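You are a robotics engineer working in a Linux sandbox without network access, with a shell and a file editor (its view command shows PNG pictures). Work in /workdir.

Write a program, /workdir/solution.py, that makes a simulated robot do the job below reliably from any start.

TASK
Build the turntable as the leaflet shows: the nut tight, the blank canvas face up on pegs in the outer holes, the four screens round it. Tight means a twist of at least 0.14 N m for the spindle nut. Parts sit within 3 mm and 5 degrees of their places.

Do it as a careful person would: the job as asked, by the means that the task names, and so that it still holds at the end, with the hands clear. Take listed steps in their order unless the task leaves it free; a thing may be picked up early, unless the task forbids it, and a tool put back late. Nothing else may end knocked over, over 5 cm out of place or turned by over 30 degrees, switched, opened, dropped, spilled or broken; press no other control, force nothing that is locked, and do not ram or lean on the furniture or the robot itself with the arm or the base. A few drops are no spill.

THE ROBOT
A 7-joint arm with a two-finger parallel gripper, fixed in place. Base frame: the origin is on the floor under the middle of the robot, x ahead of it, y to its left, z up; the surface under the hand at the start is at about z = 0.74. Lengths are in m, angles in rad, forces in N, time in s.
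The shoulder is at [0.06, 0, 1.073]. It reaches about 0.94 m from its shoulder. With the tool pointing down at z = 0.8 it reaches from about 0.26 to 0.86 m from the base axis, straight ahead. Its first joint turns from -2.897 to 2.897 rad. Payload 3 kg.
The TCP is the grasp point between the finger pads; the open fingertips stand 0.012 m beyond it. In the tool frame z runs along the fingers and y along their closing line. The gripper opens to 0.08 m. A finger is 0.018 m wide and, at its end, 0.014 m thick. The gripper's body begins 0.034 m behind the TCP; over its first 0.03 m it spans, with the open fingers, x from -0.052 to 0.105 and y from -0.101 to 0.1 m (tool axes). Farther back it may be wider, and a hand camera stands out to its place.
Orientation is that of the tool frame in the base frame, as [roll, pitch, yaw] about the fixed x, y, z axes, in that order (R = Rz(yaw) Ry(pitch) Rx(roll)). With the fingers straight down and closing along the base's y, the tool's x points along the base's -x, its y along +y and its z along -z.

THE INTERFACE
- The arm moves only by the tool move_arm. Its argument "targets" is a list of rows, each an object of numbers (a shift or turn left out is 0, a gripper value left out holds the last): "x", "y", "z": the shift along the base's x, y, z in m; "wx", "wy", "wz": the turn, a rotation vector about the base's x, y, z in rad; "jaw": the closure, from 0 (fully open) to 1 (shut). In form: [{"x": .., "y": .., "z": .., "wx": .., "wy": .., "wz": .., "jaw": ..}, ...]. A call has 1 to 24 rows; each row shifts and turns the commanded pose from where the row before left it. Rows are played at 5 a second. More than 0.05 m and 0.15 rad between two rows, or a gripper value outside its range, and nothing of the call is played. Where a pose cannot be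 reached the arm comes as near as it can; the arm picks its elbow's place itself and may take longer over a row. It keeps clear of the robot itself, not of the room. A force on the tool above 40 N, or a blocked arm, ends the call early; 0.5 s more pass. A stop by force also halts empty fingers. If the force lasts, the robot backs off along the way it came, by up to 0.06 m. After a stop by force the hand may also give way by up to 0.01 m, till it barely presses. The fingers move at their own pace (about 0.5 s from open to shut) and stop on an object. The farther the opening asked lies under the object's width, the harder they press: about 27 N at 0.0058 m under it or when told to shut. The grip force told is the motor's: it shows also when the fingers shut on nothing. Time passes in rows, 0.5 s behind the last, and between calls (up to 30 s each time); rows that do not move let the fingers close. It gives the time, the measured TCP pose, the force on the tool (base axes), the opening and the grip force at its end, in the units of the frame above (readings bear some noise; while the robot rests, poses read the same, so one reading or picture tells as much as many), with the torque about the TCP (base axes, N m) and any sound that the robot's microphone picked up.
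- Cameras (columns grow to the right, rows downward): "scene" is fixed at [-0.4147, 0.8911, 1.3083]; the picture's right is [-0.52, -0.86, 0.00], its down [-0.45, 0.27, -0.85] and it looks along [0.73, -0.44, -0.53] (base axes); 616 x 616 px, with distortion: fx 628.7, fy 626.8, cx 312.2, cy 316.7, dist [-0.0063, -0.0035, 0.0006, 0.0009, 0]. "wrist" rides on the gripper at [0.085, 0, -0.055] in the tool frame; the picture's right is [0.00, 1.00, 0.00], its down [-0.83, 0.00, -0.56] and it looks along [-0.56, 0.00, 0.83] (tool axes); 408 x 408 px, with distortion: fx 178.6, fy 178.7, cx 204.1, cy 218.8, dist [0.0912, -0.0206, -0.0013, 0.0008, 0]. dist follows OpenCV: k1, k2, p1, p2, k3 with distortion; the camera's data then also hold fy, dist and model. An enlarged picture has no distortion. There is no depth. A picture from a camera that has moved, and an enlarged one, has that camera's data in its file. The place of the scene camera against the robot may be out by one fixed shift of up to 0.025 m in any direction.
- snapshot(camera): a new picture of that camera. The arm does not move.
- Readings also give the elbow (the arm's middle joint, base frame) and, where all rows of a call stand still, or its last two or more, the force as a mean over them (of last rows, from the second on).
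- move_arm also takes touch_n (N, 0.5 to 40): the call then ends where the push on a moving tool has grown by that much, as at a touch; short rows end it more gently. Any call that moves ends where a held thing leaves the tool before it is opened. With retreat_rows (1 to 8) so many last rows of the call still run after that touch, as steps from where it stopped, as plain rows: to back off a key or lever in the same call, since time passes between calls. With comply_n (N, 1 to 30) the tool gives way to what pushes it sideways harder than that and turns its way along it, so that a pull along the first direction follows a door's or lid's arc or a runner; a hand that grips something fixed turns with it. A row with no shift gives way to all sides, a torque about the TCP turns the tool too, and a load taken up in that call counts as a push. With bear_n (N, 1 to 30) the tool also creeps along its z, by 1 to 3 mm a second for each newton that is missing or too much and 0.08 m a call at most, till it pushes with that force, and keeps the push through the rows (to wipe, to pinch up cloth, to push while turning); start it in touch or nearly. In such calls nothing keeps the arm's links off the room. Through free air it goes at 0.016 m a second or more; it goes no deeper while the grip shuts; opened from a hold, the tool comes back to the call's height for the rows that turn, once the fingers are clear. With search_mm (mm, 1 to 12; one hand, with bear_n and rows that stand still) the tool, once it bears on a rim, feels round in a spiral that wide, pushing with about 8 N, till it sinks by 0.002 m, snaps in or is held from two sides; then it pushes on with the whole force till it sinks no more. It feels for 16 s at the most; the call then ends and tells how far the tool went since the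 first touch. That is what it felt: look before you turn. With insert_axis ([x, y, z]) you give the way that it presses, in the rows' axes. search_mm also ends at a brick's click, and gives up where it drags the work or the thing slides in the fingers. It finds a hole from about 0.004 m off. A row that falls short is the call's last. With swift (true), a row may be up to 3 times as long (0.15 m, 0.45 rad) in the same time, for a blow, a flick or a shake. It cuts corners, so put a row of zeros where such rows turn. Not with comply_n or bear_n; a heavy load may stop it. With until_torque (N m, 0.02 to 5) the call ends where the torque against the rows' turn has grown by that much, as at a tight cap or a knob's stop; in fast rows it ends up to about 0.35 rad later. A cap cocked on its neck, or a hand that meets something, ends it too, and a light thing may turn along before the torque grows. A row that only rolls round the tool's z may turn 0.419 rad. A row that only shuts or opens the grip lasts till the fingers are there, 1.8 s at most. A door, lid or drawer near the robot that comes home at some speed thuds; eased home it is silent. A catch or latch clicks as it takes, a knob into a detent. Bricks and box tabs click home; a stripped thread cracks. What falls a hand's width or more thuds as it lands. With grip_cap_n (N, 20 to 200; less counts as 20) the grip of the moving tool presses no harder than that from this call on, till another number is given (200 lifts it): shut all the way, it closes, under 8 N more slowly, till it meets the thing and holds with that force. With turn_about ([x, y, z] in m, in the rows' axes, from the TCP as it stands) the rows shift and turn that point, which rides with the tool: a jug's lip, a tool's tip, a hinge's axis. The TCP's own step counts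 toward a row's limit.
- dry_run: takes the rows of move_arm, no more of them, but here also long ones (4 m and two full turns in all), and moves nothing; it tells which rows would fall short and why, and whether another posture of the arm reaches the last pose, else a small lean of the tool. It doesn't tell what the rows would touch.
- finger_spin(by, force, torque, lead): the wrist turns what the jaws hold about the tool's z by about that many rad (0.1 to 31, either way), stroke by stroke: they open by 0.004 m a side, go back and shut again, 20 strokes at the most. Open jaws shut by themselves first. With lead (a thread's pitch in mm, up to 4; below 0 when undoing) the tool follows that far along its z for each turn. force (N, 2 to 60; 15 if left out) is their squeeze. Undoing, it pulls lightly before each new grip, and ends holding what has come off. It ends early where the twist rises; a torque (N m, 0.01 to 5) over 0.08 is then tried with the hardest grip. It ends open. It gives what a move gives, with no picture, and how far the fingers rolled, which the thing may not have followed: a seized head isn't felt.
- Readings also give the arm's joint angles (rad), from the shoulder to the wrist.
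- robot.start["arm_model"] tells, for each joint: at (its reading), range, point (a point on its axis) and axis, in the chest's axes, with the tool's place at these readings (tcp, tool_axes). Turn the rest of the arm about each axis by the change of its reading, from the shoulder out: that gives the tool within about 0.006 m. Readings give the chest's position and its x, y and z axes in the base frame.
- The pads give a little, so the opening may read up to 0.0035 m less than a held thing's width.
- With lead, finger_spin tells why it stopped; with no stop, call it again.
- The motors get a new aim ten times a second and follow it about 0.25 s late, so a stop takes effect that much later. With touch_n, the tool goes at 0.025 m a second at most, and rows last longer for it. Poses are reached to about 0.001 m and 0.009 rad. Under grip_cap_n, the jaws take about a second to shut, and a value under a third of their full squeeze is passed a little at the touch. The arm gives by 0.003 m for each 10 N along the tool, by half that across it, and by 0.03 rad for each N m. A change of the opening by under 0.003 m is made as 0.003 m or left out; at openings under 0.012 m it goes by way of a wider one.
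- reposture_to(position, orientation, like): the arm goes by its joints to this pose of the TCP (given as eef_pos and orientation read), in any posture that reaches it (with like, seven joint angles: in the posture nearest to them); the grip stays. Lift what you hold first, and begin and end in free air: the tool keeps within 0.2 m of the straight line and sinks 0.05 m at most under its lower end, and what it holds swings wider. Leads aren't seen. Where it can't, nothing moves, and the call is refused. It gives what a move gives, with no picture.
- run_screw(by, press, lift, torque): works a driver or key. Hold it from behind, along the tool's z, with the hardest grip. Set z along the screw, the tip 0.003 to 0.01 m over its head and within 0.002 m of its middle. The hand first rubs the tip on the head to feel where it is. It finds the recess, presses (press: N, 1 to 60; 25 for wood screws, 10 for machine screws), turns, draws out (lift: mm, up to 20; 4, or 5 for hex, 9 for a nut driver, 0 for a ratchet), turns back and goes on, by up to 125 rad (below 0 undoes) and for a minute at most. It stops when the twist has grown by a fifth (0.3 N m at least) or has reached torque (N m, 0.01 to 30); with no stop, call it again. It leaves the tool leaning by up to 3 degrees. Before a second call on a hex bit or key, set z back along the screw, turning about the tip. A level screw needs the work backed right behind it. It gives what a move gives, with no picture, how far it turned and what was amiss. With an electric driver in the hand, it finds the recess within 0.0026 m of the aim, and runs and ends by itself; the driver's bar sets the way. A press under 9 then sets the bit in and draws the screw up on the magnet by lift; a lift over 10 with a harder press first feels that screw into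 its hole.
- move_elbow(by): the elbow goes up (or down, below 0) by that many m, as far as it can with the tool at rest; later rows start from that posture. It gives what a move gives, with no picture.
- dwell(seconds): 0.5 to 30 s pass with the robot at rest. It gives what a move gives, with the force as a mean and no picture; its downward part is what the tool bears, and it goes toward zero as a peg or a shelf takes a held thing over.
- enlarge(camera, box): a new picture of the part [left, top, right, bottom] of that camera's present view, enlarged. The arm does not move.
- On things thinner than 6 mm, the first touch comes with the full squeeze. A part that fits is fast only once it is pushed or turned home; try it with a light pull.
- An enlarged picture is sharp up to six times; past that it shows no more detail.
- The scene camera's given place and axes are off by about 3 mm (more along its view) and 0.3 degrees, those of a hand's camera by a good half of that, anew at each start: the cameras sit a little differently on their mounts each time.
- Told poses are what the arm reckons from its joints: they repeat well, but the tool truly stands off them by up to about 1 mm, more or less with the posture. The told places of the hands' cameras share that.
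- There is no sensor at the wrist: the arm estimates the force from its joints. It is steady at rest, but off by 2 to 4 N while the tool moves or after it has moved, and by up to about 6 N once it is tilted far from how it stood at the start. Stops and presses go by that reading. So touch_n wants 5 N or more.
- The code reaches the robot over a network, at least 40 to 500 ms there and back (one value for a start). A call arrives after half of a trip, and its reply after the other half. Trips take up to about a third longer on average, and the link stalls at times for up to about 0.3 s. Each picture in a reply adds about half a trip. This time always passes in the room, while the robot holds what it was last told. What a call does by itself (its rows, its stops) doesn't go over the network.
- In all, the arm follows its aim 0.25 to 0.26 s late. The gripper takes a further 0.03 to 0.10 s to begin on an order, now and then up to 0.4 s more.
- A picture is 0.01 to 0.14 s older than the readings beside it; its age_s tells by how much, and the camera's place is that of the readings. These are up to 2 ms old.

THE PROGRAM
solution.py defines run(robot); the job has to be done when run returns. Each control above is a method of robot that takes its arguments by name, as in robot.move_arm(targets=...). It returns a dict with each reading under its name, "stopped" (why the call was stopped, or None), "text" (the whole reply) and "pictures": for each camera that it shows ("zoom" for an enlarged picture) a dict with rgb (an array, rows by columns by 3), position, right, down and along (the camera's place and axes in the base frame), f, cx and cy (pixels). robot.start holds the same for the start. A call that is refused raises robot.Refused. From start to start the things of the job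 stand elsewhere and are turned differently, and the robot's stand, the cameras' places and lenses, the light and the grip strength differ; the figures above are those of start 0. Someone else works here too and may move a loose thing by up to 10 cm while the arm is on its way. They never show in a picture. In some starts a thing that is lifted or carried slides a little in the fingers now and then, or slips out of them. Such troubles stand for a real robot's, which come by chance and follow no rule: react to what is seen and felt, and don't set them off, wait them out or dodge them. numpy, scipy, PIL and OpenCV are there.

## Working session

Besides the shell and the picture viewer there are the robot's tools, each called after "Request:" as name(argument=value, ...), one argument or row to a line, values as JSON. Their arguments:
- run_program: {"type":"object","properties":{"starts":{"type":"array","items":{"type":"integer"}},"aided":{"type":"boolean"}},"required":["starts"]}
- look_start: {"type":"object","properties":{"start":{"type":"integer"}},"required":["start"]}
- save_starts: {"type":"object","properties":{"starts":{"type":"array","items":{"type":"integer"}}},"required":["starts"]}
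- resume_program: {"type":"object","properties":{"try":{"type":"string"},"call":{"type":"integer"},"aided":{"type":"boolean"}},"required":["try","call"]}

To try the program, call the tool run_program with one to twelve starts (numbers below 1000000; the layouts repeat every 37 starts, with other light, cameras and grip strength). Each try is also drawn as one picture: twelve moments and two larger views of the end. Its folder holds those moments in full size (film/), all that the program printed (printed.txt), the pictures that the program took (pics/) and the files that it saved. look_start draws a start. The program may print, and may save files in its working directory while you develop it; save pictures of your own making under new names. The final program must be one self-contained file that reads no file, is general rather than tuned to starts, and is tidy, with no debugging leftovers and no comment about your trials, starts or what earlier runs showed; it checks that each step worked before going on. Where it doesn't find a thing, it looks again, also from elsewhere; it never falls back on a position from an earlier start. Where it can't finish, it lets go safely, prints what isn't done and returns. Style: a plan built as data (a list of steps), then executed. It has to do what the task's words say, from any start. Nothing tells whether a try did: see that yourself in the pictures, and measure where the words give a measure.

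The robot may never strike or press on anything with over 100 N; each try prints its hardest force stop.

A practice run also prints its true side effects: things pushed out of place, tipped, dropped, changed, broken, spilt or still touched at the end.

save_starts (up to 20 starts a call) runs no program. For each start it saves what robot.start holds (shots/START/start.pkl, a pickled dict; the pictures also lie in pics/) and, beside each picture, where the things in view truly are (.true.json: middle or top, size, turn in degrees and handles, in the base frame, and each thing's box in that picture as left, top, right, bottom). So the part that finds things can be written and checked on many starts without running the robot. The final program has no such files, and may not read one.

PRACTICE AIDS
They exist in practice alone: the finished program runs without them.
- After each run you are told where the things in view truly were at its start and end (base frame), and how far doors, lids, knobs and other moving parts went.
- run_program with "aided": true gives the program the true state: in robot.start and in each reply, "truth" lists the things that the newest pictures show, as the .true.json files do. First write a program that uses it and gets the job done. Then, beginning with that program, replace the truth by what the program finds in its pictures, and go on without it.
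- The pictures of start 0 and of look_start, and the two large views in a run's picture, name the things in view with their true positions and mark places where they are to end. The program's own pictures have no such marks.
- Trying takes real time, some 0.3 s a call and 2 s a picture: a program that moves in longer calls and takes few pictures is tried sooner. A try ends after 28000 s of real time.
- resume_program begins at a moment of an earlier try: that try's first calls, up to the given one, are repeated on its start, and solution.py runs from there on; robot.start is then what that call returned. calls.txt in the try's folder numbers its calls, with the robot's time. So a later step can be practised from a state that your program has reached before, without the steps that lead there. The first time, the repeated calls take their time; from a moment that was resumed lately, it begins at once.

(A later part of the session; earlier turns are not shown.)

View /workdir/dev/sheet0.png

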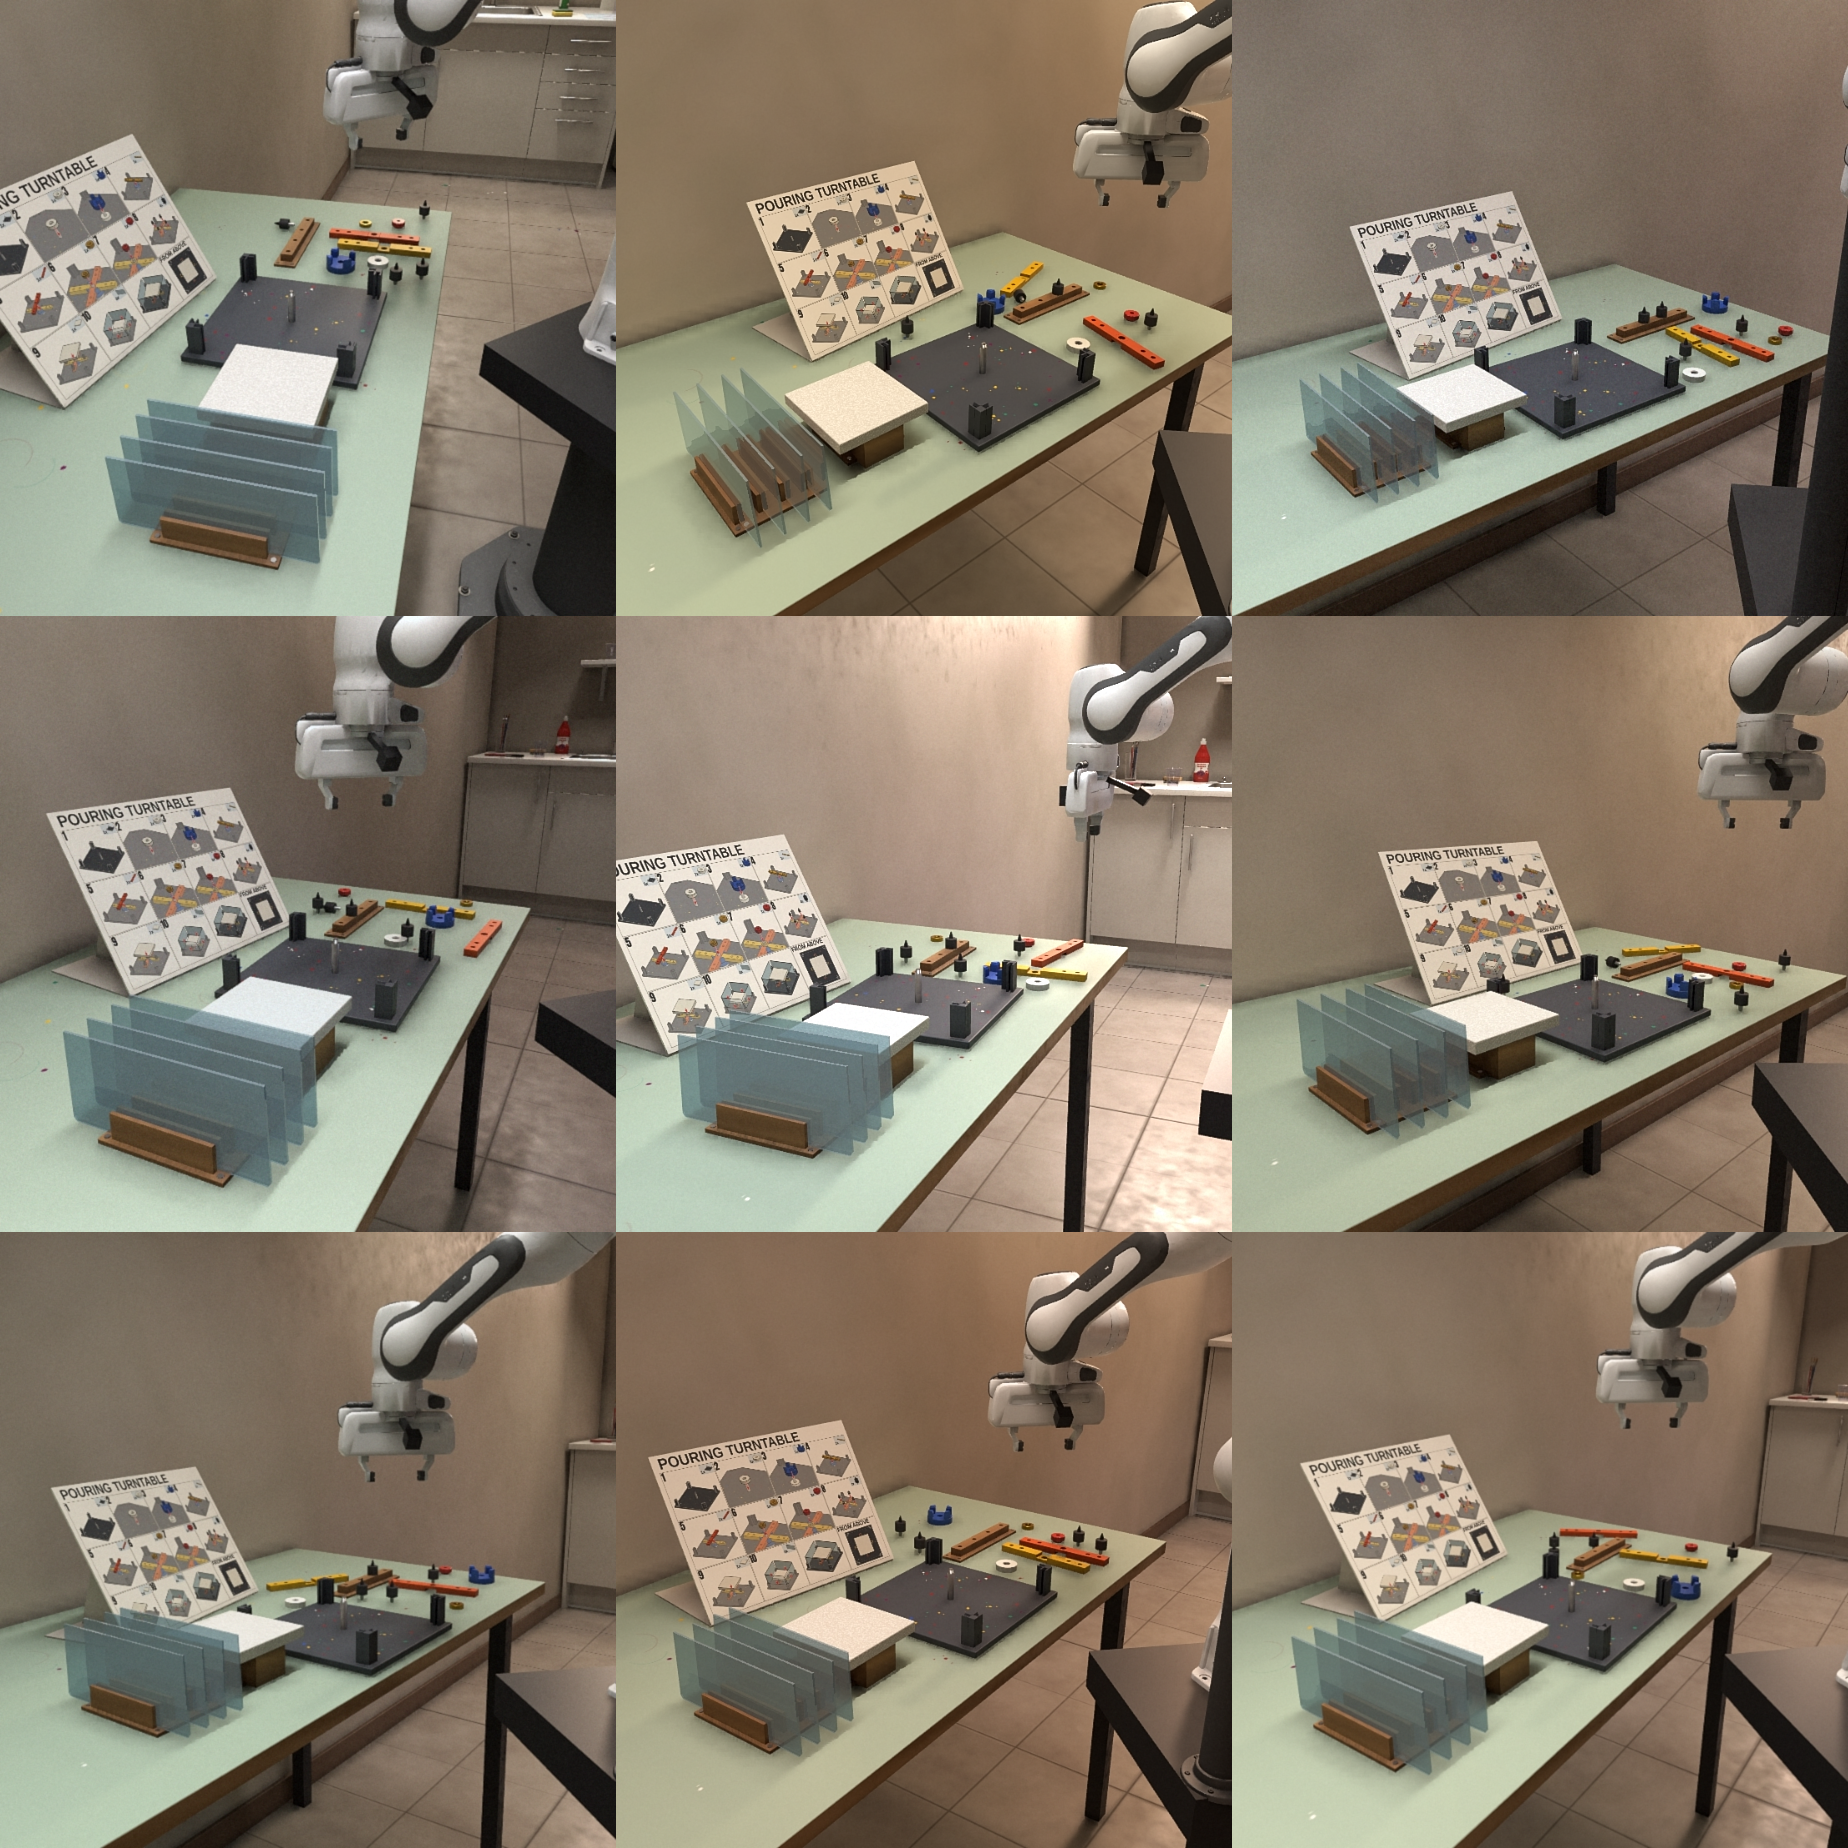

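```bash
cd /workdir; cat > solution.py <<'E'
import numpy as np
def run(robot):
    print([m for m in dir(robot) if not m.startswith('_')])
    for box in [[45,165,315,435],[50,190,155,295],[130,180,235,285],[170,180,275,285],[60,255,165,360],[130,240,235,345],[190,230,295,335],[90,310,195,415],[160,290,265,395],[200,260,305,365],[300,255,410,365],[400,250,510,360],[210,300,330,420]]:
        r=robot.enlarge(camera='scene',box=box)
        print(r['text'], {k:(v if k!='rgb' else v.shape) for k,v in r['pictures']['zoom'].items()})
E
cat > dev/plot.py <<'E'
import json,pickle,numpy as np,cv2
W=np.full((5*330,8*240+0,3),255,np.uint8)
for s in range(37):
    t=json.load(open(f'shots/{s}/pics/000_scene.true.json'))['things']
    b=[x for x in t if x['name']=='turntable base'][0]; c=[x for x in t if x['name']=='blank canvas'][0]
    sc=[x for x in t if x['name']=='splash screen']
    far=max(np.hypot(*x['centre'][:2]) for x in t); near=min(np.hypot(*x['centre'][:2]) for x in t)
    small=[x for x in t if x['name'] not in('splash screen','blank canvas','turntable base')]
    print(s,'base',b['centre'][:2],b['yaw'],'canvas',c['centre'],c['yaw'],'scr',sc[0]['centre'][:2],'n',len(t),'far %.3f'%max(np.hypot(*x['centre'][:2]) for x in small),'near %.3f'%near,'pegs',[ ('L' if x['tilt']>45 else 'H' if x['centre'][2]>.768 else 'S') for x in t if x['name']=='canvas peg'],'tilts',[(x['name'],x['tilt']) for x in t if x['tilt']>2 and x['name']!='canvas peg'])
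E
python3 dev/plot.py
```

```text
0 base [0.369, 0.457] -46.0 canvas [0.179, 0.596, 0.798] -45.0 scr [0.028, 0.747] n 16 far 0.782 near 0.421 pegs ['S', 'S', 'L', 'S'] tilts []
1 base [0.28, 0.485] -45.0 canvas [0.108, 0.667, 0.798] -45.0 scr [-0.043, 0.818] n 16 far 0.808 near 0.484 pegs ['S', 'L', 'H', 'S'] tilts []
2 base [0.458, 0.461] -46.0 canvas [0.285, 0.631, 0.798] -45.0 scr [0.134, 0.783] n 16 far 0.904 near 0.571 pegs ['S', 'H', 'H', 'S'] tilts []
3 base [0.343, 0.47] -42.0 canvas [0.144, 0.631, 0.798] -45.0 scr [-0.008, 0.783] n 16 far 0.847 near 0.447 pegs ['S', 'H', 'L', 'S'] tilts []
4 base [0.632, 0.078] -178.0 canvas [0.598, 0.345, 0.798] -90.0 scr [0.598, 0.559] n 16 far 0.871 near 0.502 pegs ['S', 'S', 'H', 'S'] tilts []
5 base [0.356, 0.426] -45.0 canvas [0.179, 0.596, 0.798] -45.0 scr [0.028, 0.747] n 16 far 0.831 near 0.422 pegs ['S', 'L', 'S', 'S'] tilts []
6 base [0.384, 0.401] -45.0 canvas [0.25, 0.596, 0.798] -45.0 scr [0.098, 0.747] n 16 far 0.856 near 0.540 pegs ['S', 'S', 'H', 'S'] tilts []
7 base [0.361, 0.401] -44.0 canvas [0.179, 0.596, 0.798] -45.0 scr [0.028, 0.747] n 16 far 0.880 near 0.540 pegs ['S', 'S', 'S', 'S'] tilts []
8 base [0.336, 0.42] -43.0 canvas [0.179, 0.596, 0.798] -45.0 scr [0.028, 0.747] n 16 far 0.847 near 0.446 pegs ['S', 'S', 'S', 'S'] tilts []
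9 base [0.538, 0.147] 88.0 canvas [0.498, 0.395, 0.798] -90.0 scr [0.498, 0.609] n 16 far 0.834 near 0.341 pegs ['S', 'S', 'H', 'S'] tilts []
10 base [0.351, 0.509] -46.0 canvas [0.144, 0.631, 0.798] -45.0 scr [-0.008, 0.783] n 16 far 0.852 near 0.409 pegs ['S', 'S', 'S', 'S'] tilts []
11 base [0.274, 0.495] -42.0 canvas [0.108, 0.667, 0.798] -45.0 scr [-0.043, 0.818] n 16 far 0.840 near 0.412 pegs ['S', 'H', 'S', 'S'] tilts []
12 base [0.285, 0.497] -45.0 canvas [0.108, 0.667, 0.798] -45.0 scr [-0.043, 0.818] n 16 far 0.843 near 0.515 pegs ['S', 'H', 'S', 'S'] tilts []
13 base [0.292, 0.367] -50.0 canvas [0.144, 0.561, 0.798] -45.0 scr [-0.008, 0.712] n 16 far 0.755 near 0.469 pegs ['S', 'S', 'H', 'S'] tilts []
14 base [0.288, 0.518] 135.0 canvas [0.108, 0.667, 0.798] -45.0 scr [-0.043, 0.818] n 16 far 0.837 near 0.413 pegs ['S', 'S', 'S', 'S'] tilts []
15 base [0.418, 0.549] -43.0 canvas [0.214, 0.702, 0.798] -45.0 scr [0.063, 0.853] n 16 far 0.794 near 0.523 pegs ['S', 'H', 'H', 'S'] tilts []
16 base [0.401, 0.372] -47.0 canvas [0.214, 0.561, 0.798] -45.0 scr [0.063, 0.712] n 16 far 0.828 near 0.547 pegs ['S', 'S', 'S', 'S'] tilts []
17 base [0.32, 0.391] -45.0 canvas [0.144, 0.561, 0.798] -45.0 scr [-0.008, 0.712] n 16 far 0.752 near 0.443 pegs ['S', 'H', 'S', 'S'] tilts []
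18 base [0.254, 0.478] -46.0 canvas [0.108, 0.667, 0.798] -45.0 scr [-0.043, 0.818] n 16 far 0.840 near 0.476 pegs ['S', 'S', 'L', 'S'] tilts []
19 base [0.27, 0.395] 139.0 canvas [0.108, 0.596, 0.798] -45.0 scr [-0.043, 0.747] n 16 far 0.720 near 0.478 pegs ['S', 'H', 'S', 'S'] tilts []
20 base [0.273, 0.405] -45.0 canvas [0.108, 0.596, 0.798] -45.0 scr [-0.043, 0.747] n 16 far 0.777 near 0.375 pegs ['S', 'S', 'S', 'S'] tilts []
21 base [0.382, 0.532] -47.0 canvas [0.179, 0.667, 0.798] -45.0 scr [0.028, 0.818] n 16 far 0.820 near 0.442 pegs ['S', 'S', 'S', 'S'] tilts []
22 base [0.386, 0.441] -41.0 canvas [0.179, 0.596, 0.798] -45.0 scr [0.028, 0.747] n 16 far 0.876 near 0.423 pegs ['S', 'H', 'L', 'S'] tilts []
23 base [0.553, 0.2] -90.0 canvas [0.548, 0.445, 0.798] -90.0 scr [0.548, 0.659] n 16 far 0.798 near 0.396 pegs ['S', 'S', 'S', 'S'] tilts []
24 base [0.51, 0.006] -89.0 canvas [0.498, 0.245, 0.798] -90.0 scr [0.498, 0.459] n 16 far 0.849 near 0.391 pegs ['S', 'S', 'S', 'S'] tilts []
25 base [0.285, 0.497] -45.0 canvas [0.108, 0.667, 0.798] -45.0 scr [-0.043, 0.818] n 16 far 0.792 near 0.395 pegs ['S', 'S', 'H', 'L'] tilts []
26 base [0.391, 0.462] -45.0 canvas [0.214, 0.631, 0.798] -45.0 scr [0.063, 0.783] n 16 far 0.854 near 0.490 pegs ['S', 'H', 'S', 'S'] tilts []
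27 base [0.374, 0.389] -45.0 canvas [0.214, 0.561, 0.798] -45.0 scr [0.063, 0.712] n 16 far 0.889 near 0.467 pegs ['S', 'S', 'L', 'S'] tilts []
28 base [0.323, 0.474] -42.0 canvas [0.179, 0.667, 0.798] -45.0 scr [0.028, 0.818] n 16 far 0.882 near 0.574 pegs ['S', 'S', 'H', 'S'] tilts []
29 base [0.302, 0.427] 44.0 canvas [0.144, 0.631, 0.798] -45.0 scr [-0.008, 0.783] n 16 far 0.791 near 0.439 pegs ['S', 'H', 'L', 'S'] tilts []
30 base [0.365, 0.505] -43.0 canvas [0.179, 0.667, 0.798] -45.0 scr [0.028, 0.818] n 16 far 0.897 near 0.511 pegs ['S', 'S', 'S', 'S'] tilts []
31 base [0.635, -0.025] 0.0 canvas [0.648, 0.245, 0.798] -90.0 scr [0.648, 0.459] n 16 far 0.945 near 0.551 pegs ['S', 'H', 'H', 'S'] tilts []
32 base [0.413, 0.431] -136.0 canvas [0.214, 0.561, 0.798] -45.0 scr [0.063, 0.712] n 16 far 0.818 near 0.472 pegs ['S', 'L', 'L', 'S'] tilts []
33 base [0.309, 0.463] -47.0 canvas [0.144, 0.631, 0.798] -45.0 scr [-0.008, 0.783] n 16 far 0.708 near 0.506 pegs ['S', 'S', 'H', 'S'] tilts []
34 base [0.321, 0.479] 134.0 canvas [0.144, 0.631, 0.798] -45.0 scr [-0.008, 0.783] n 16 far 0.804 near 0.509 pegs ['S', 'H', 'S', 'H'] tilts []
35 base [0.285, 0.426] -45.0 canvas [0.108, 0.596, 0.798] -45.0 scr [-0.043, 0.747] n 16 far 0.816 near 0.399 pegs ['S', 'H', 'H', 'S'] tilts []
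36 base [0.337, 0.397] -48.0 canvas [0.179, 0.596, 0.798] -45.0 scr [0.028, 0.747] n 16 far 0.749 near 0.470 pegs ['S', 'S', 'S', 'S'] tilts []
```

Request:
run_program(
  starts=[3],
)

```text
start 3: the program ran to its end; ended at 4 s after 13 calls; force stops 0; side effects: none; picture: runs/004_start3/film.png
truly, at the start (base frame, m): turntable base middle [0.343, 0.47, 0.776], turned -42.0 degrees; slide ring middle [0.467, 0.301, 0.746], turned -106.0 degrees; hub middle [0.543, 0.163, 0.756], turned 49.0 degrees; yellow arm middle [0.622, 0.143, 0.747], turned 42.0 degrees; orange arm middle [0.426, 0.136, 0.747], turned 132.0 degrees; brass collar middle [0.641, 0.039, 0.744], turned -16.0 degrees; canvas peg middle [0.469, 0.276, 0.763], turned 29.0 degrees; canvas peg middle [0.595, 0.336, 0.772], turned -45.0 degrees; canvas peg middle [0.689, 0.345, 0.752], turned -43.0 degrees; canvas peg middle [0.694, 0.371, 0.763], turned -76.0 degrees; blank canvas middle [0.144, 0.631, 0.798], turned -45.0 degrees; splash screen middle [-0.008, 0.783, 0.799], turned 45.0 degrees; splash screen middle [0.015, 0.76, 0.799], turned 45.0 degrees; splash screen middle [0.039, 0.736, 0.799], turned 45.0 degrees; splash screen middle [0.06, 0.715, 0.799], turned 45.0 degrees; spindle nut middle [0.805, 0.265, 0.748], turned -147.0 degrees
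truly, at the end (base frame, m): turntable base middle [0.343, 0.47, 0.776], turned -42.0 degrees; slide ring middle [0.467, 0.301, 0.746], turned -106.0 degrees; hub middle [0.543, 0.163, 0.756], turned 49.0 degrees; yellow arm middle [0.622, 0.143, 0.747], turned 42.0 degrees; orange arm middle [0.426, 0.136, 0.747], turned 132.0 degrees; brass collar middle [0.641, 0.039, 0.744], turned -16.0 degrees; canvas peg middle [0.469, 0.276, 0.763], turned 29.0 degrees; canvas peg middle [0.595, 0.336, 0.772], turned -45.0 degrees; canvas peg middle [0.689, 0.345, 0.752], turned -43.0 degrees; canvas peg middle [0.694, 0.371, 0.763], turned -76.0 degrees; blank canvas middle [0.144, 0.631, 0.798], turned -45.0 degrees; splash screen middle [-0.008, 0.783, 0.799], turned 45.0 degrees; splash screen middle [0.015, 0.76, 0.799], turned 45.0 degrees; splash screen middle [0.039, 0.736, 0.799], turned 45.0 degrees; splash screen middle [0.06, 0.715, 0.799], turned 45.0 degrees; spindle nut middle [0.805, 0.265, 0.748], turned -147.0 degrees
, 'cy': 362.0, 'age_s': 0.031, 'rgb': (616, 616, 3)}
5.84 times; it has an f, cx and cy of its own {'position': array([-0.5446,  0.8226,  1.133 ]), 'right': array([-0.3382, -0.9411,  0.    ]), 'down': array([-0.3019,  0.1085, -0.9471]), 'along': array([ 0.8913, -0.3204, -0.3209]), 'f': 3759.2, 'cx': 1066.2, 'cy': 450.0, 'age_s': 0.04, 'rgb': (616, 616, 3)}
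5.84 times; it has an f, cx and cy of its own {'position': array([-0.5446,  0.8226,  1.133 ]), 'right': array([-0.3382, -0.9411,  0.    ]), 'down': array([-0.3019,  0.1085, -0.9471]), 'along': array([ 0.8913, -0.3204, -0.3209]), 'f': 3762.2, 'cx': 715.5, 'cy': 508.4, 'age_s': 0.022, 'rgb': (616, 616, 3)}
5.84 times; it has an f, cx and cy of its own {'position': array([-0.5446,  0.8226,  1.133 ]), 'right': array([-0.3382, -0.9411,  0.    ]), 'down': array([-0.3019,  0.1085, -0.9471]), 'along': array([ 0.8913, -0.3204, -0.3209]), 'f': 3762.2, 'cx': 1301.0, 'cy': 39.4, 'age_s': 0.018, 'rgb': (616, 616, 3)}
5.84 times; it has an f, cx and cy of its own {'position': array([-0.5446,  0.8226,  1.133 ]), 'right': array([-0.3382, -0.9411,  0.    ]), 'down': array([-0.3019,  0.1085, -0.9471]), 'along': array([ 0.8913, -0.3204, -0.3209]), 'f': 3762.2, 'cx': 891.2, 'cy': 156.7, 'age_s': 0.047, 'rgb': (616, 616, 3)}
5.84 times; it has an f, cx and cy of its own {'position': array([-0.5446,  0.8226,  1.133 ]), 'right': array([-0.3382, -0.9411,  0.    ]), 'down': array([-0.3019,  0.1085, -0.9471]), 'along': array([ 0.8913, -0.3204, -0.3209]), 'f': 3762.2, 'cx': 657.0, 'cy': 332.6, 'age_s': 0.033, 'rgb': (616, 616, 3)}
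5.59 times; it has an f, cx and cy of its own {'position': array([-0.5446,  0.8226,  1.133 ]), 'right': array([-0.3382, -0.9411,  0.    ]), 'down': array([-0.3019,  0.1085, -0.9471]), 'along': array([ 0.8913, -0.3204, -0.3209]), 'f': 3596.7, 'cx': 68.8, 'cy': 345.5, 'age_s': 0.018, 'rgb': (616, 616, 3)}
5.58 times; it has an f, cx and cy of its own {'position': array([-0.5446,  0.8226,  1.133 ]), 'right': array([-0.3382, -0.9411,  0.    ]), 'down': array([-0.3019,  0.1085, -0.9471]), 'along': array([ 0.8913, -0.3204, -0.3209]), 'f': 3594.0, 'cx': -489.1, 'cy': 373.7, 'age_s': 0.047, 'rgb': (616, 616, 3)}
5.11 times; it has an f, cx and cy of its own {'position': array([-0.5446,  0.8226,  1.133 ]), 'right': array([-0.3382, -0.9411,  0.    ]), 'down': array([-0.3019,  0.1085, -0.9471]), 'along': array([ 0.8913, -0.3204, -0.3209]), 'f': 3292.2, 'cx': 523.7, 'cy': 85.8, 'age_s': 0.043, 'rgb': (616, 616, 3)}
```

```bash
cd /workdir; ls runs/004_start3 runs/004_start3/pics; head -3 runs/004_start3/printed.txt; cat runs/004_start3/calls.txt | head; cat > dev/mont.py <<'E'
import sys
from PIL import Image
def mont(files,out,cols=3,size=None):
    ims=[Image.open(f).convert('RGB') for f in files]
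    if size: ims=[i.resize((size,int(size*i.size[1]/i.size[0])),Image.LANCZOS) for i in ims]
    w=max(i.size[0] for i in ims);h=max(i.size[1] for i in ims)
    W=Image.new('RGB',(w*min(cols,len(ims)),h*((len(ims)+cols-1)//cols)))
    for k,i in enumerate(ims): W.paste(i,((k%cols)*w,(k//cols)*h))
    W.save(out)
if __name__=='__main__':
    mont(sys.argv[4:],sys.argv[1],int(sys.argv[2]),int(sys.argv[3]) or None)
E
python3 dev/mont.py dev/m.png 3 0 $(ls runs/004_start3/pics/*zoom.png | sed -n 2,10p);python3 dev/mont.py dev/m2.png 2 0 $(ls runs/004_start3/pics/*zoom.png | sed -n '1p;11,13p')
```

```text
runs/004_start3:
calls.txt
film
film.png
pics
printed.txt
solution.py

runs/004_start3/pics:
000_scene.json
000_scene.png
000_wrist.json
000_wrist.png
001_zoom.json
001_zoom.png
002_zoom.json
002_zoom.png
003_zoom.json
003_zoom.png
004_zoom.json
004_zoom.png
005_zoom.json
005_zoom.png
006_zoom.json
006_zoom.png
007_zoom.json
007_zoom.png
008_zoom.json
008_zoom.png
009_zoom.json
009_zoom.png
010_zoom.json
010_zoom.png
011_zoom.json
011_zoom.png
012_zoom.json
012_zoom.png
013_zoom.json
013_zoom.png
['Refused', 'start']
2.27 times; it has an f, cx and cy of its own {'position': array([-0.5446,  0.8226,  1.133 ]), 'right': array([-0.3382, -0.9411,  0.    ]), 'down': array([-0.3019,  0.1085, -0.9471]), 'along': array([ 0.8913, -0.3204, -0.3209]), 'f': 1461.1, 'cx': 608.8, 'cy': 346.3, 'age_s': 0.039, 'rgb': (616, 616, 3)}
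5.83 times; it has an f, cx and cy of its own {'position': array([-0.5446,  0.8226,  1.133 ]), 'right': array([-0.3382, -0.9411,  0.    ]), 'down': array([-0.3019,  0.1085, -0.9471]), 'along': array([ 0.8913, -0.3204, -0.3209]), 'f': 3753.3, 'cx': 1532.8, 'cy': 743.1, 'age_s': 0.034, 'rgb': (616, 616, 3)}
1 0.1 s enlarge
2 0.5 s enlarge
3 0.8 s enlarge
4 1.1 s enlarge
5 1.4 s enlarge
6 1.8 s enlarge
7 2.1 s enlarge
8 2.4 s enlarge
9 2.8 s enlarge
10 3.1 s enlarge
```

View /workdir/dev/m.png

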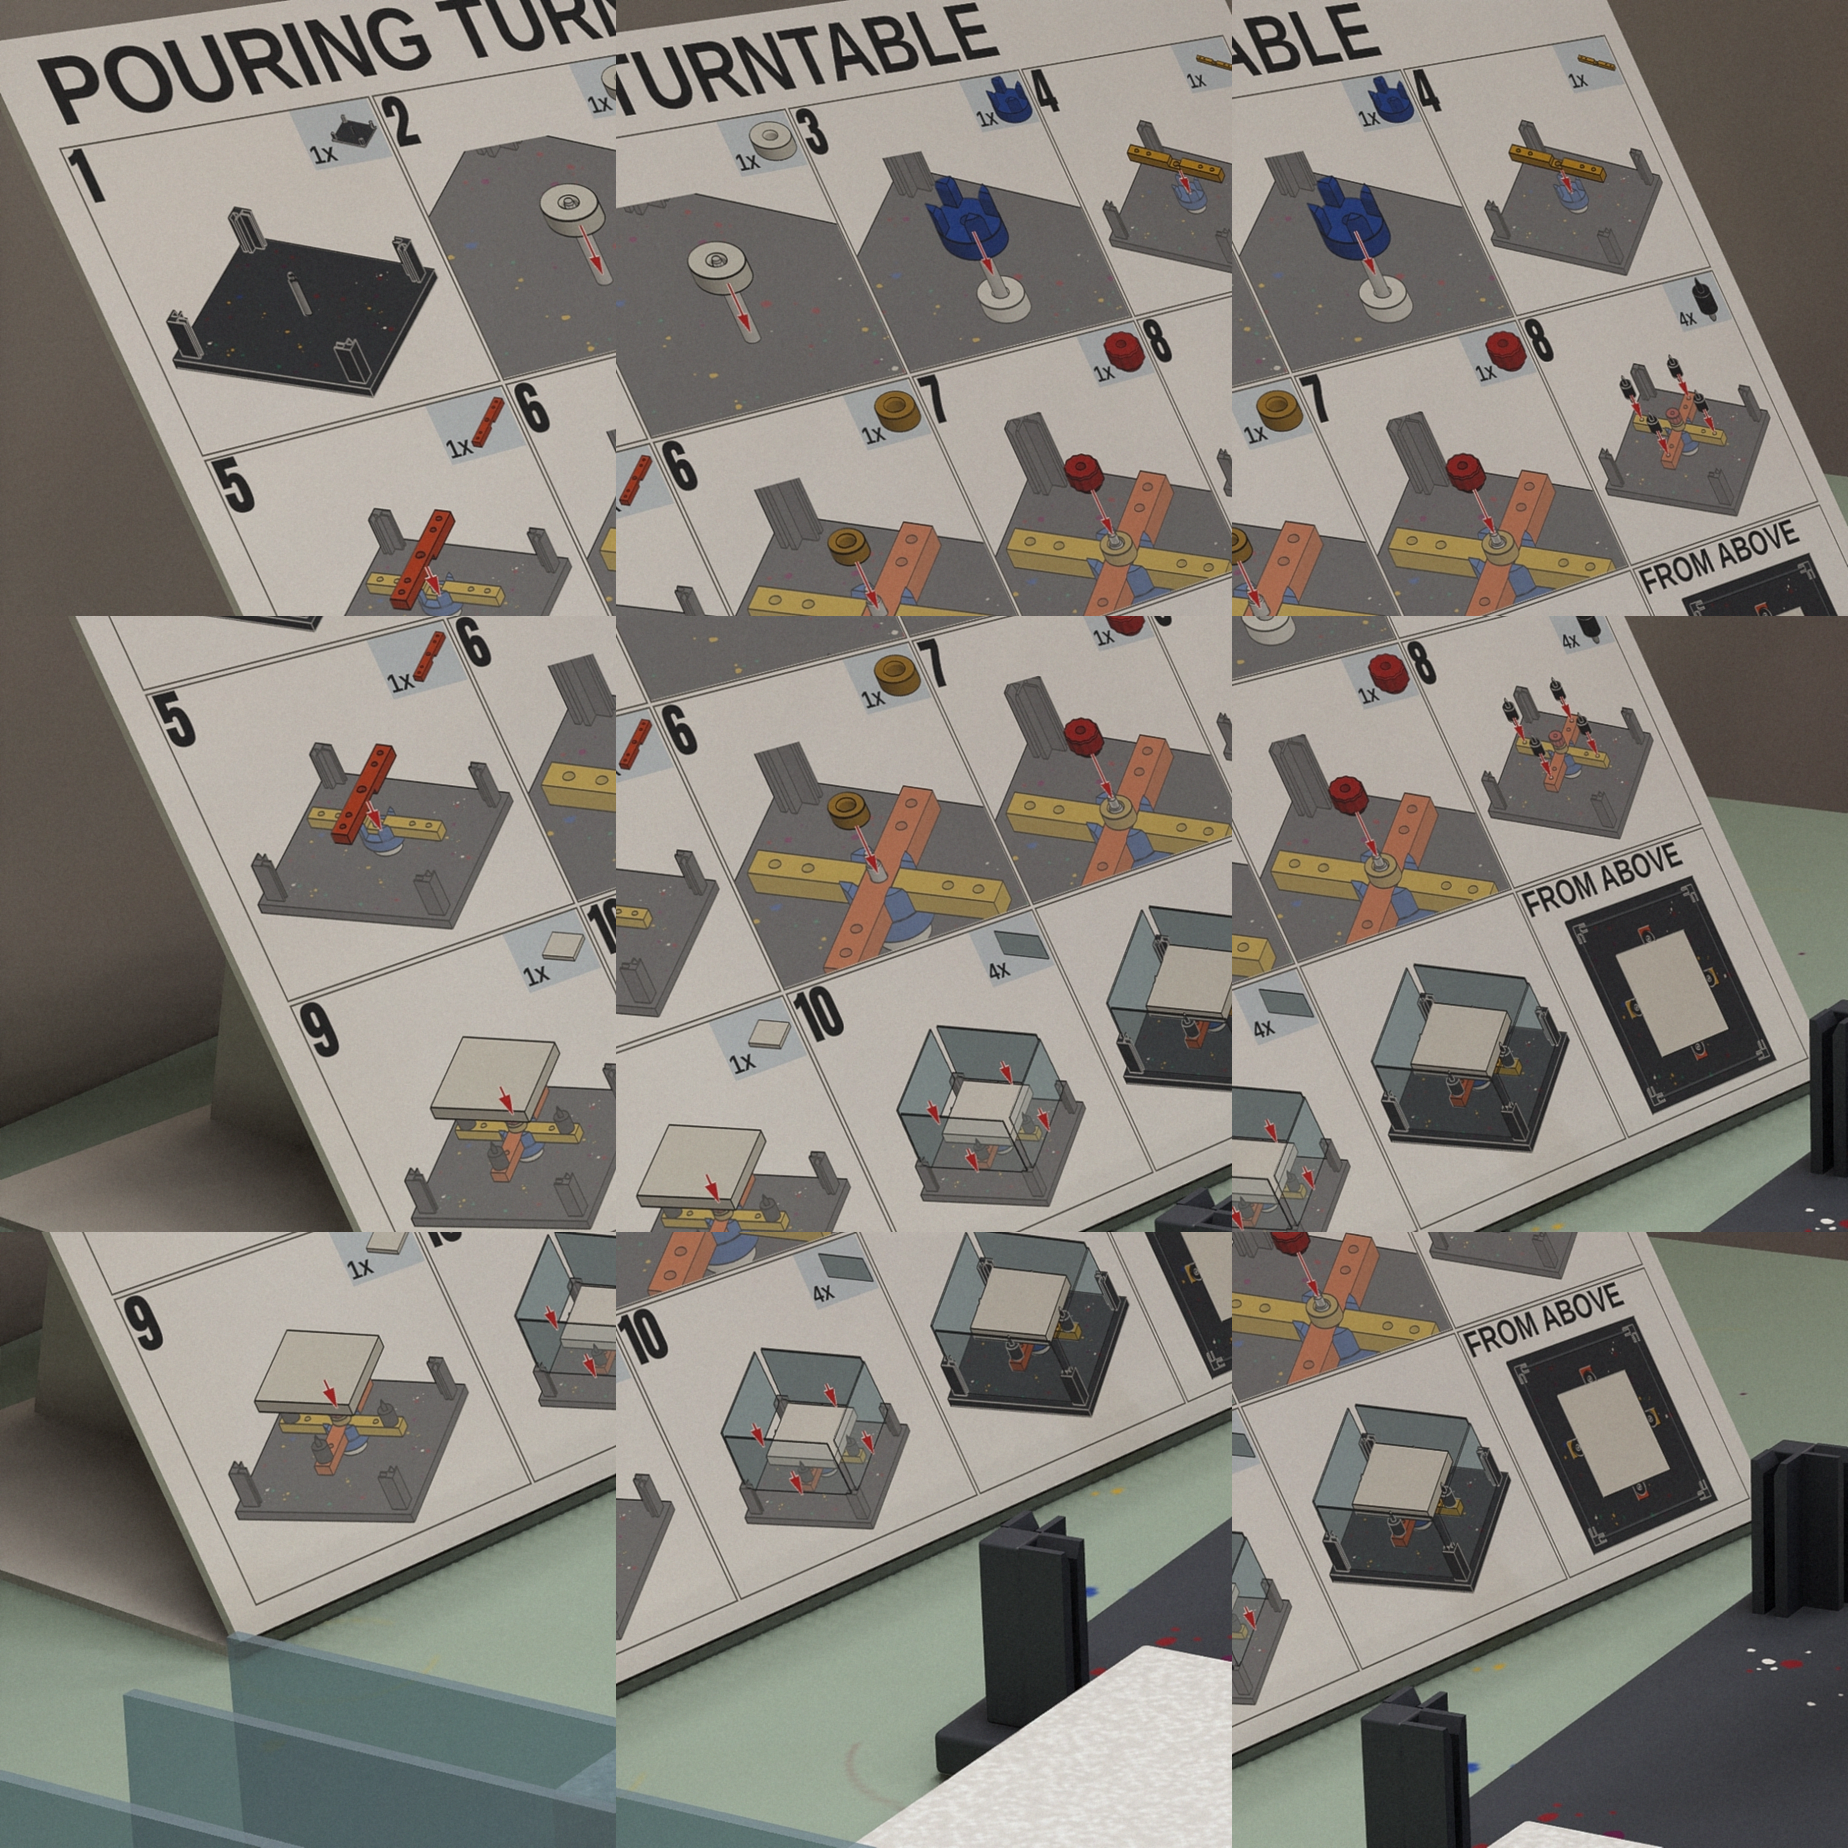

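View /workdir/dev/m2.png

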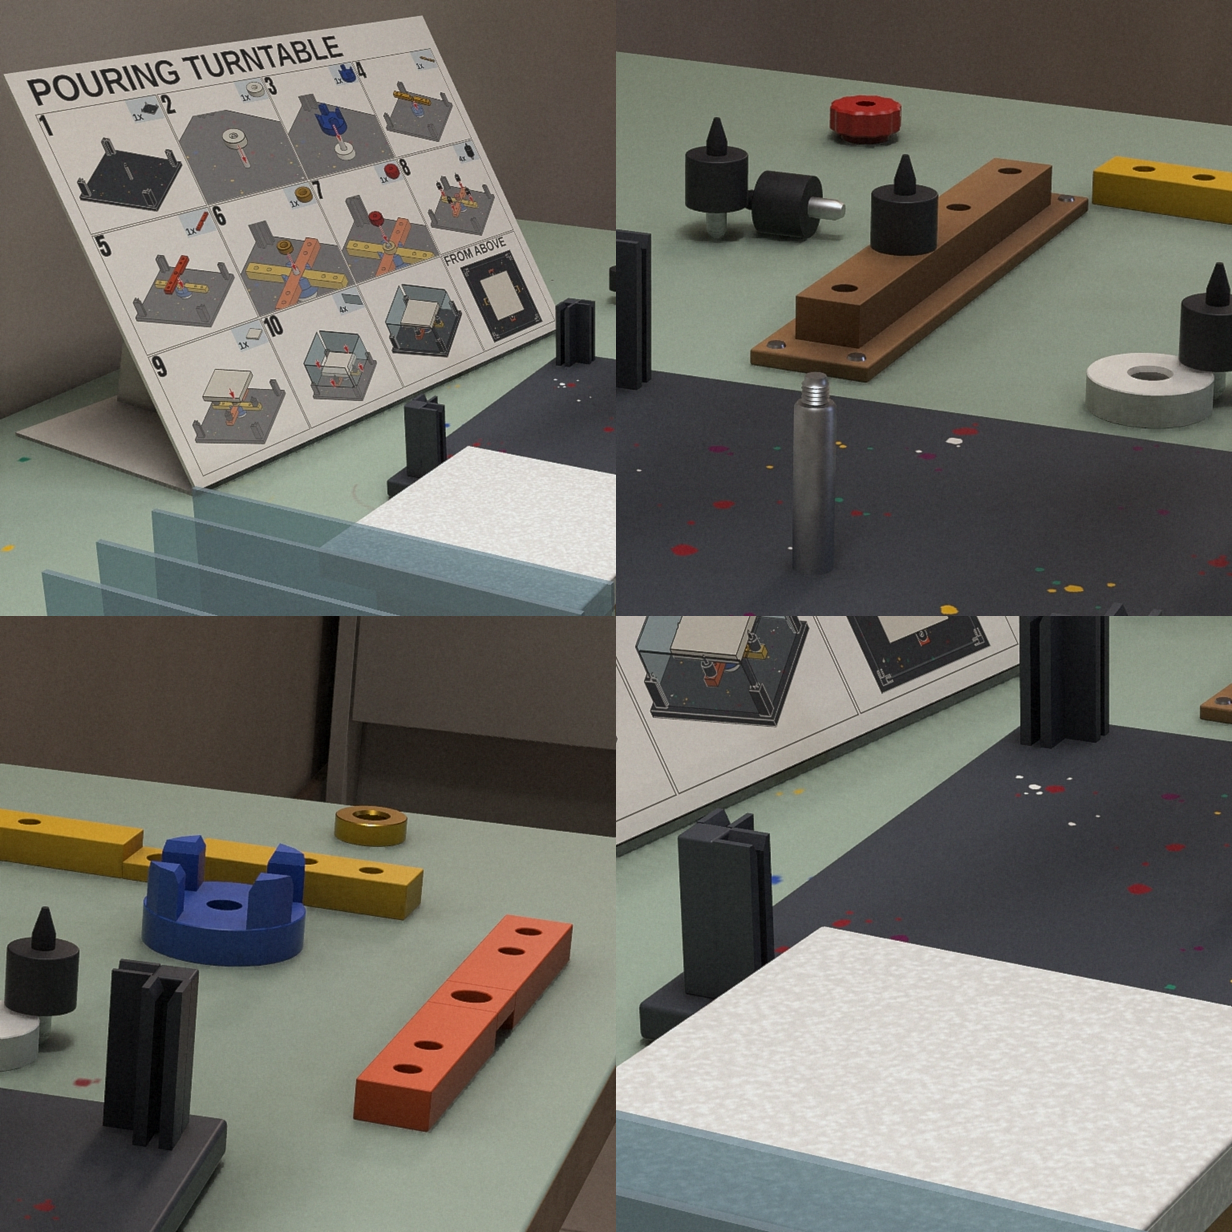

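```bash
cd /workdir; cat > dev/lib0.py <<'E'
import numpy as np, time, pickle
from scipy.spatial.transform import Rotation as Rot
def Rz(a): return Rot.from_rotvec([0,0,a]).as_matrix()
def Ry(a): return Rot.from_rotvec([0,a,0]).as_matrix()
def Rx(a): return Rot.from_rotvec([a,0,0]).as_matrix()
def down(az,tilt=0,roll=0):
    # az: direction in which the camera looks (tool -x); tilt>0: fingers point forward, camera low
    return Rz(az)@Ry(-tilt)@Rx(roll)@np.diag([-1.,1,-1])
class A:
    def __init__(s,robot):
        s.r=robot; s.last=robot.start; s.p=np.array(s.last['eef_pos']); s.R=Rot.from_euler('xyz',s.last['orientation']).as_matrix(); s.log=[]; s.jaw=0
    def meas(s): return np.array(s.last['eef_pos']),Rot.from_euler('xyz',s.last['orientation']).as_matrix()
    def rows(s,p,R,step=0.045,ang=0.14):
        d=np.array(p)-s.p; w=Rot.from_matrix(R@s.R.T).as_rotvec()
        n=max(1,int(np.ceil(max(np.linalg.norm(d)/step,np.linalg.norm(w)/ang))))
        s.p=np.array(p,float); s.R=R
        return [dict(zip(['x','y','z','wx','wy','wz'],map(float,np.r_[d,w]/n))) for _ in range(n)]
    def play(s,rows,**k):
        for i in range(0,len(rows),24):
            t=time.time()
            s.last=s.r.move_arm(targets=rows[i:i+24],**k)
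            if s.last['stopped']:
                print('STOP',s.last['stopped']); s.p,s.R=s.meas(); break
        return s.last
    def go(s,p,R=None,step=0.045,ang=0.14,**k):
        r=s.play(s.rows(p,s.R if R is None else R,step,ang),**k)
        return r
    def grip(s,w,n=3,**k):
        return s.play([{'jaw':float(np.clip(1-w/0.08,0,1))}]*n,**k)
    def show(s,tag=''):
        l=s.last; print(tag,'t',l['time_s'],'p',l['eef_pos'],'cmd',s.p.round(4),'o',l['orientation'],'F',l['force'],'T',l['torque'],'w',l['width'],l['finger_force'],'q',l['joint angles'],l.get('sound',''))
    def zoom(s,cam,P,half):
        c=s.cam(cam); d=np.array(P)-c['position']; z=d@c['along']; x=d@c['right']/z;y=d@c['down']/z
        k=c['dist']; r2=x*x+y*y; g=1+k[0]*r2+k[1]*r2*r2
        u=c['cx']+c['f']*x*g; v=c['cy']+c['f']*y*g; h=max(half/z*c['f'],34 if cam=='wrist' else 51); N=408 if cam=='wrist' else 616
        h=min(h,N/2);u=np.clip(u,h,N-h);v=np.clip(v,h,N-h)
        r=s.r.enlarge(camera=cam,box=[int(u-h),int(v-h),int(u+h),int(v+h)])
        s.log.append((cam,r['pictures']['zoom'],s.last['eef_pos'],s.last['orientation'],s.last['width'],r.get('truth')))
        return r
    def cam(s,cam):
        if cam=='scene': return s.r.start['pictures']['scene']
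        c=dict(s.r.start['pictures']['wrist']); p,R=s.meas()
        c['position']=p+R@[.085,0,-.055]; c['right']=R@[0,1,0]; c['down']=R@[-.8264,0,-.563]; c['along']=R@[-.563,0,.8264]
        return c
    def look(s,P,az,dist=0.15,tilt=0):
        R=down(az,tilt); al=R@[-.563,0,.8264]
        s.go(np.array(P)-dist*al-R@[.085,0,-.055],R)
def truth(robot,name):
    t=robot.start['truth']
    if isinstance(t,dict): t=t.get('things',t)
    return [x for x in t if x['name']==name]
E
cat > dev/e1.py <<'E'
def run(robot):
    a=A(robot)
    print(type(robot.start['truth']), str(robot.start['truth'])[:300])
    b=truth(robot,'turntable base')[0]; c=np.array(b['centre']); yaw=np.radians(b['yaw'])
    t=time.time(); r=a.go(a.p+[0,0,.01]); print(time.time()-t, r['text'], r.keys(), r['pictures'].keys())
    t=time.time(); r=robot.snapshot(camera='wrist'); print(time.time()-t, r['text'], r.keys(), r['pictures'].keys())
    r=robot.dry_run(targets=[{'x':.7}]); print(r)
    for k in (0,1):
        a.go([c[0]-.05,c[1]-.1,.95],down(np.radians(20+70*k)))
        a.zoom('scene',a.p+[0,0,.05],.13)
    for az,tilt in ((48,-30),(48,15)):
        a.look(c+[0,0,.02],np.radians(az),.2,np.radians(tilt)); a.show()
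        a.zoom('wrist',c+[0,0,.01],.045)
        a.zoom('wrist',c,.2)
    for sx,sy in ((1,1),(1,-1)):
        P=c+Rz(yaw)@[.118*sx,.118*sy,.036]
        a.go(np.r_[a.p[:2],.95])
        a.look(P,np.radians(48),.16,np.radians(-30)); a.show()
        a.zoom('wrist',P,.03)
    for n in ('slide ring','hub','yellow arm','orange arm','brass collar','spindle nut','canvas peg'):
        o=truth(robot,n)[0]; P=np.array(o['centre']); az=np.arctan2(P[1],P[0])
        a.look(P,az,.19,0); a.show(n)
        a.zoom('wrist',P,max(o['size'])*.6)
    pickle.dump(a.log,open('log.pkl','wb'))
E
cat dev/lib0.py dev/e1.py > solution.py
```

```text
(no output)
```

Request:
run_program(
  starts=[3],
  aided=true,
)

```text
start 3: the program ran to its end; ended at 34 s after 33 calls; force stops 0; side effects: none; picture: runs/005_start3/film.png
truly, at the start (base frame, m): turntable base middle [0.343, 0.47, 0.776], turned -42.0 degrees; slide ring middle [0.467, 0.301, 0.746], turned -106.0 degrees; hub middle [0.543, 0.163, 0.756], turned 49.0 degrees; yellow arm middle [0.622, 0.143, 0.747], turned 42.0 degrees; orange arm middle [0.426, 0.136, 0.747], turned 132.0 degrees; brass collar middle [0.641, 0.039, 0.744], turned -16.0 degrees; canvas peg middle [0.469, 0.276, 0.763], turned 29.0 degrees; canvas peg middle [0.595, 0.336, 0.772], turned -45.0 degrees; canvas peg middle [0.689, 0.345, 0.752], turned -43.0 degrees; canvas peg middle [0.694, 0.371, 0.763], turned -76.0 degrees; blank canvas middle [0.144, 0.631, 0.798], turned -45.0 degrees; splash screen middle [-0.008, 0.783, 0.799], turned 45.0 degrees; splash screen middle [0.015, 0.76, 0.799], turned 45.0 degrees; splash screen middle [0.039, 0.736, 0.799], turned 45.0 degrees; splash screen middle [0.06, 0.715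, 0.799], turned 45.0 degrees; spindle nut middle [0.805, 0.265, 0.748], turned -147.0 degrees
truly, at the end (base frame, m): turntable base middle [0.343, 0.47, 0.776], turned -42.0 degrees; slide ring middle [0.467, 0.301, 0.746], turned -106.0 degrees; hub middle [0.543, 0.163, 0.756], turned 49.0 degrees; yellow arm middle [0.622, 0.143, 0.747], turned 42.0 degrees; orange arm middle [0.426, 0.136, 0.747], turned 132.0 degrees; brass collar middle [0.641, 0.039, 0.744], turned -16.0 degrees; canvas peg middle [0.469, 0.276, 0.763], turned 29.0 degrees; canvas peg middle [0.595, 0.336, 0.772], turned -45.0 degrees; canvas peg middle [0.689, 0.345, 0.752], turned -43.0 degrees; canvas peg middle [0.694, 0.371, 0.763], turned -76.0 degrees; blank canvas middle [0.144, 0.631, 0.798], turned -45.0 degrees; splash screen middle [-0.008, 0.783, 0.799], turned 45.0 degrees; splash screen middle [0.015, 0.76, 0.799], turned 45.0 degrees; splash screen middle [0.039, 0.736, 0.799], turned 45.0 degrees; splash screen middle [0.06, 0.715, 0.799], turned 45.0 degrees; spindle nut middle [0.805, 0.265, 0.748], turned -147.0 degrees
op_z': [0.746, 0.851]}, {'name': 'splash screen', 'centre': [0.06, 0.715, 0.799], 'size': [0.232, 0.003, 0.105], 'yaw': 45.0, 'tilt': 1, 'foot_top_z': [0.746, 0.851]}, {'name': 'spindle nut', 'centre': [0.805, 0.265, 0.748], 'size': [0.03, 0.03, 0.015], 'yaw': -147.0, 'tilt': 0, 'foot_top_z': [0.74, 0.755]}], 'pictures': {}}
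 t 8.1 p [0.364, 0.4931, 0.9053] cmd [0.3639 0.4932 0.9053] o [3.14, -0.526, -2.302] F [0.2, 0.1, 0.7] T [-0.34, -0.1, 0.08] w 0.08 0.0 q [1.058, 0.6, -0.08, 1.599, 0.119, 1.466, 0.096] 
 t 10.6 p [0.3062, 0.4289, 0.8948] cmd [0.3061 0.429  0.8954] o [3.141, 0.264, -2.304] F [0.2, 0.7, -1.5] T [0.03, 0.06, -0.18] w 0.08 0.1 q [1.185, 0.096, -0.147, 2.581, -0.185, 0.209, 0.379] 
 t 14.9 p [0.5324, 0.504, 0.881] cmd [0.5325 0.5042 0.8814] o [3.138, -0.522, -2.299] F [0.2, 0.4, 2.2] T [-0.15, -0.06, 0.2] w 0.08 0.1 q [0.874, 1.213, -0.157, 0.581, 0.124, 1.874, -0.058] 
 t 18.7 p [0.3727, 0.3268, 0.8581] cmd [0.3746 0.3288 0.8814] o [3.136, -0.518, -2.299] F [0.6, -0.3, 0.9] T [-0.05, -0.05, 0.01] w 0.08 0.0 q [0.841, 0.347, -0.03, 2.161, -0.002, 1.154, -0.031] 
slide ring t 20.8 p [0.4472, 0.2883, 0.8251] cmd [0.4485 0.2891 0.848 ] o [3.14, 0.003, -2.564] F [-0.6, 0.0, -0.6] T [-0.07, -0.05, -0.02] w 0.08 0.0 q [0.74, 0.286, -0.091, 2.454, 0.072, 0.398, 0.01] 
hub t 22.8 p [0.5209, 0.1551, 0.8351] cmd [0.522  0.1567 0.858 ] o [3.137, 0.004, -2.85] F [-1.0, 1.1, 0.1] T [-0.2, 0.01, -0.08] w 0.08 0.1 q [0.536, 0.271, -0.194, 2.445, 0.138, 0.429, -0.068] 
yellow arm t 24.3 p [0.5996, 0.137, 0.8255] cmd [0.6006 0.1381 0.849 ] o [3.138, 0.0, -2.917] F [-0.7, 0.2, 0.2] T [-0.2, 0.01, 0.0] w 0.08 0.1 q [0.485, 0.445, -0.225, 2.189, 0.201, 0.527, -0.117] 
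orange arm t 26.4 p [0.4035, 0.1276, 0.8259] cmd [0.4051 0.1293 0.849 ] o [3.138, 0.009, -2.831] F [0.3, 0.2, 0.5] T [0.03, 0.13, -0.1] w 0.08 0.2 q [0.6, 0.061, -0.23, 2.829, 0.068, 0.244, -0.003] 
brass collar t 28.6 p [0.6181, 0.0363, 0.823] cmd [0.6191 0.0377 0.846 ] o [3.14, 0.005, -3.074] F [-0.8, 1.2, 0.0] T [-0.13, -0.06, -0.08] w 0.08 0.1 q [0.37, 0.463, -0.29, 2.18, 0.26, 0.527, -0.183] 
spindle nut t 31.1 p [0.7827, 0.2568, 0.828] cmd [0.7841 0.2581 0.85  ] o [3.138, 0.001, -2.82] F [-0.6, -1.1, 0.8] T [0.13, -0.01, -0.11] w 0.08 0.1 q [0.445, 1.012, -0.162, 1.134, 0.168, 1.005, -0.054] 
canvas peg t 33.9 p [0.4485, 0.2625, 0.8424] cmd [0.4501 0.2649 0.865 ] o [3.138, 0.009, -2.613] F [0.0, -0.4, 0.5] T [0.04, 0.03, -0.04] w 0.08 0.1 q [0.74, 0.211, -0.134, 2.51, 0.075, 0.415, 0.01]
```

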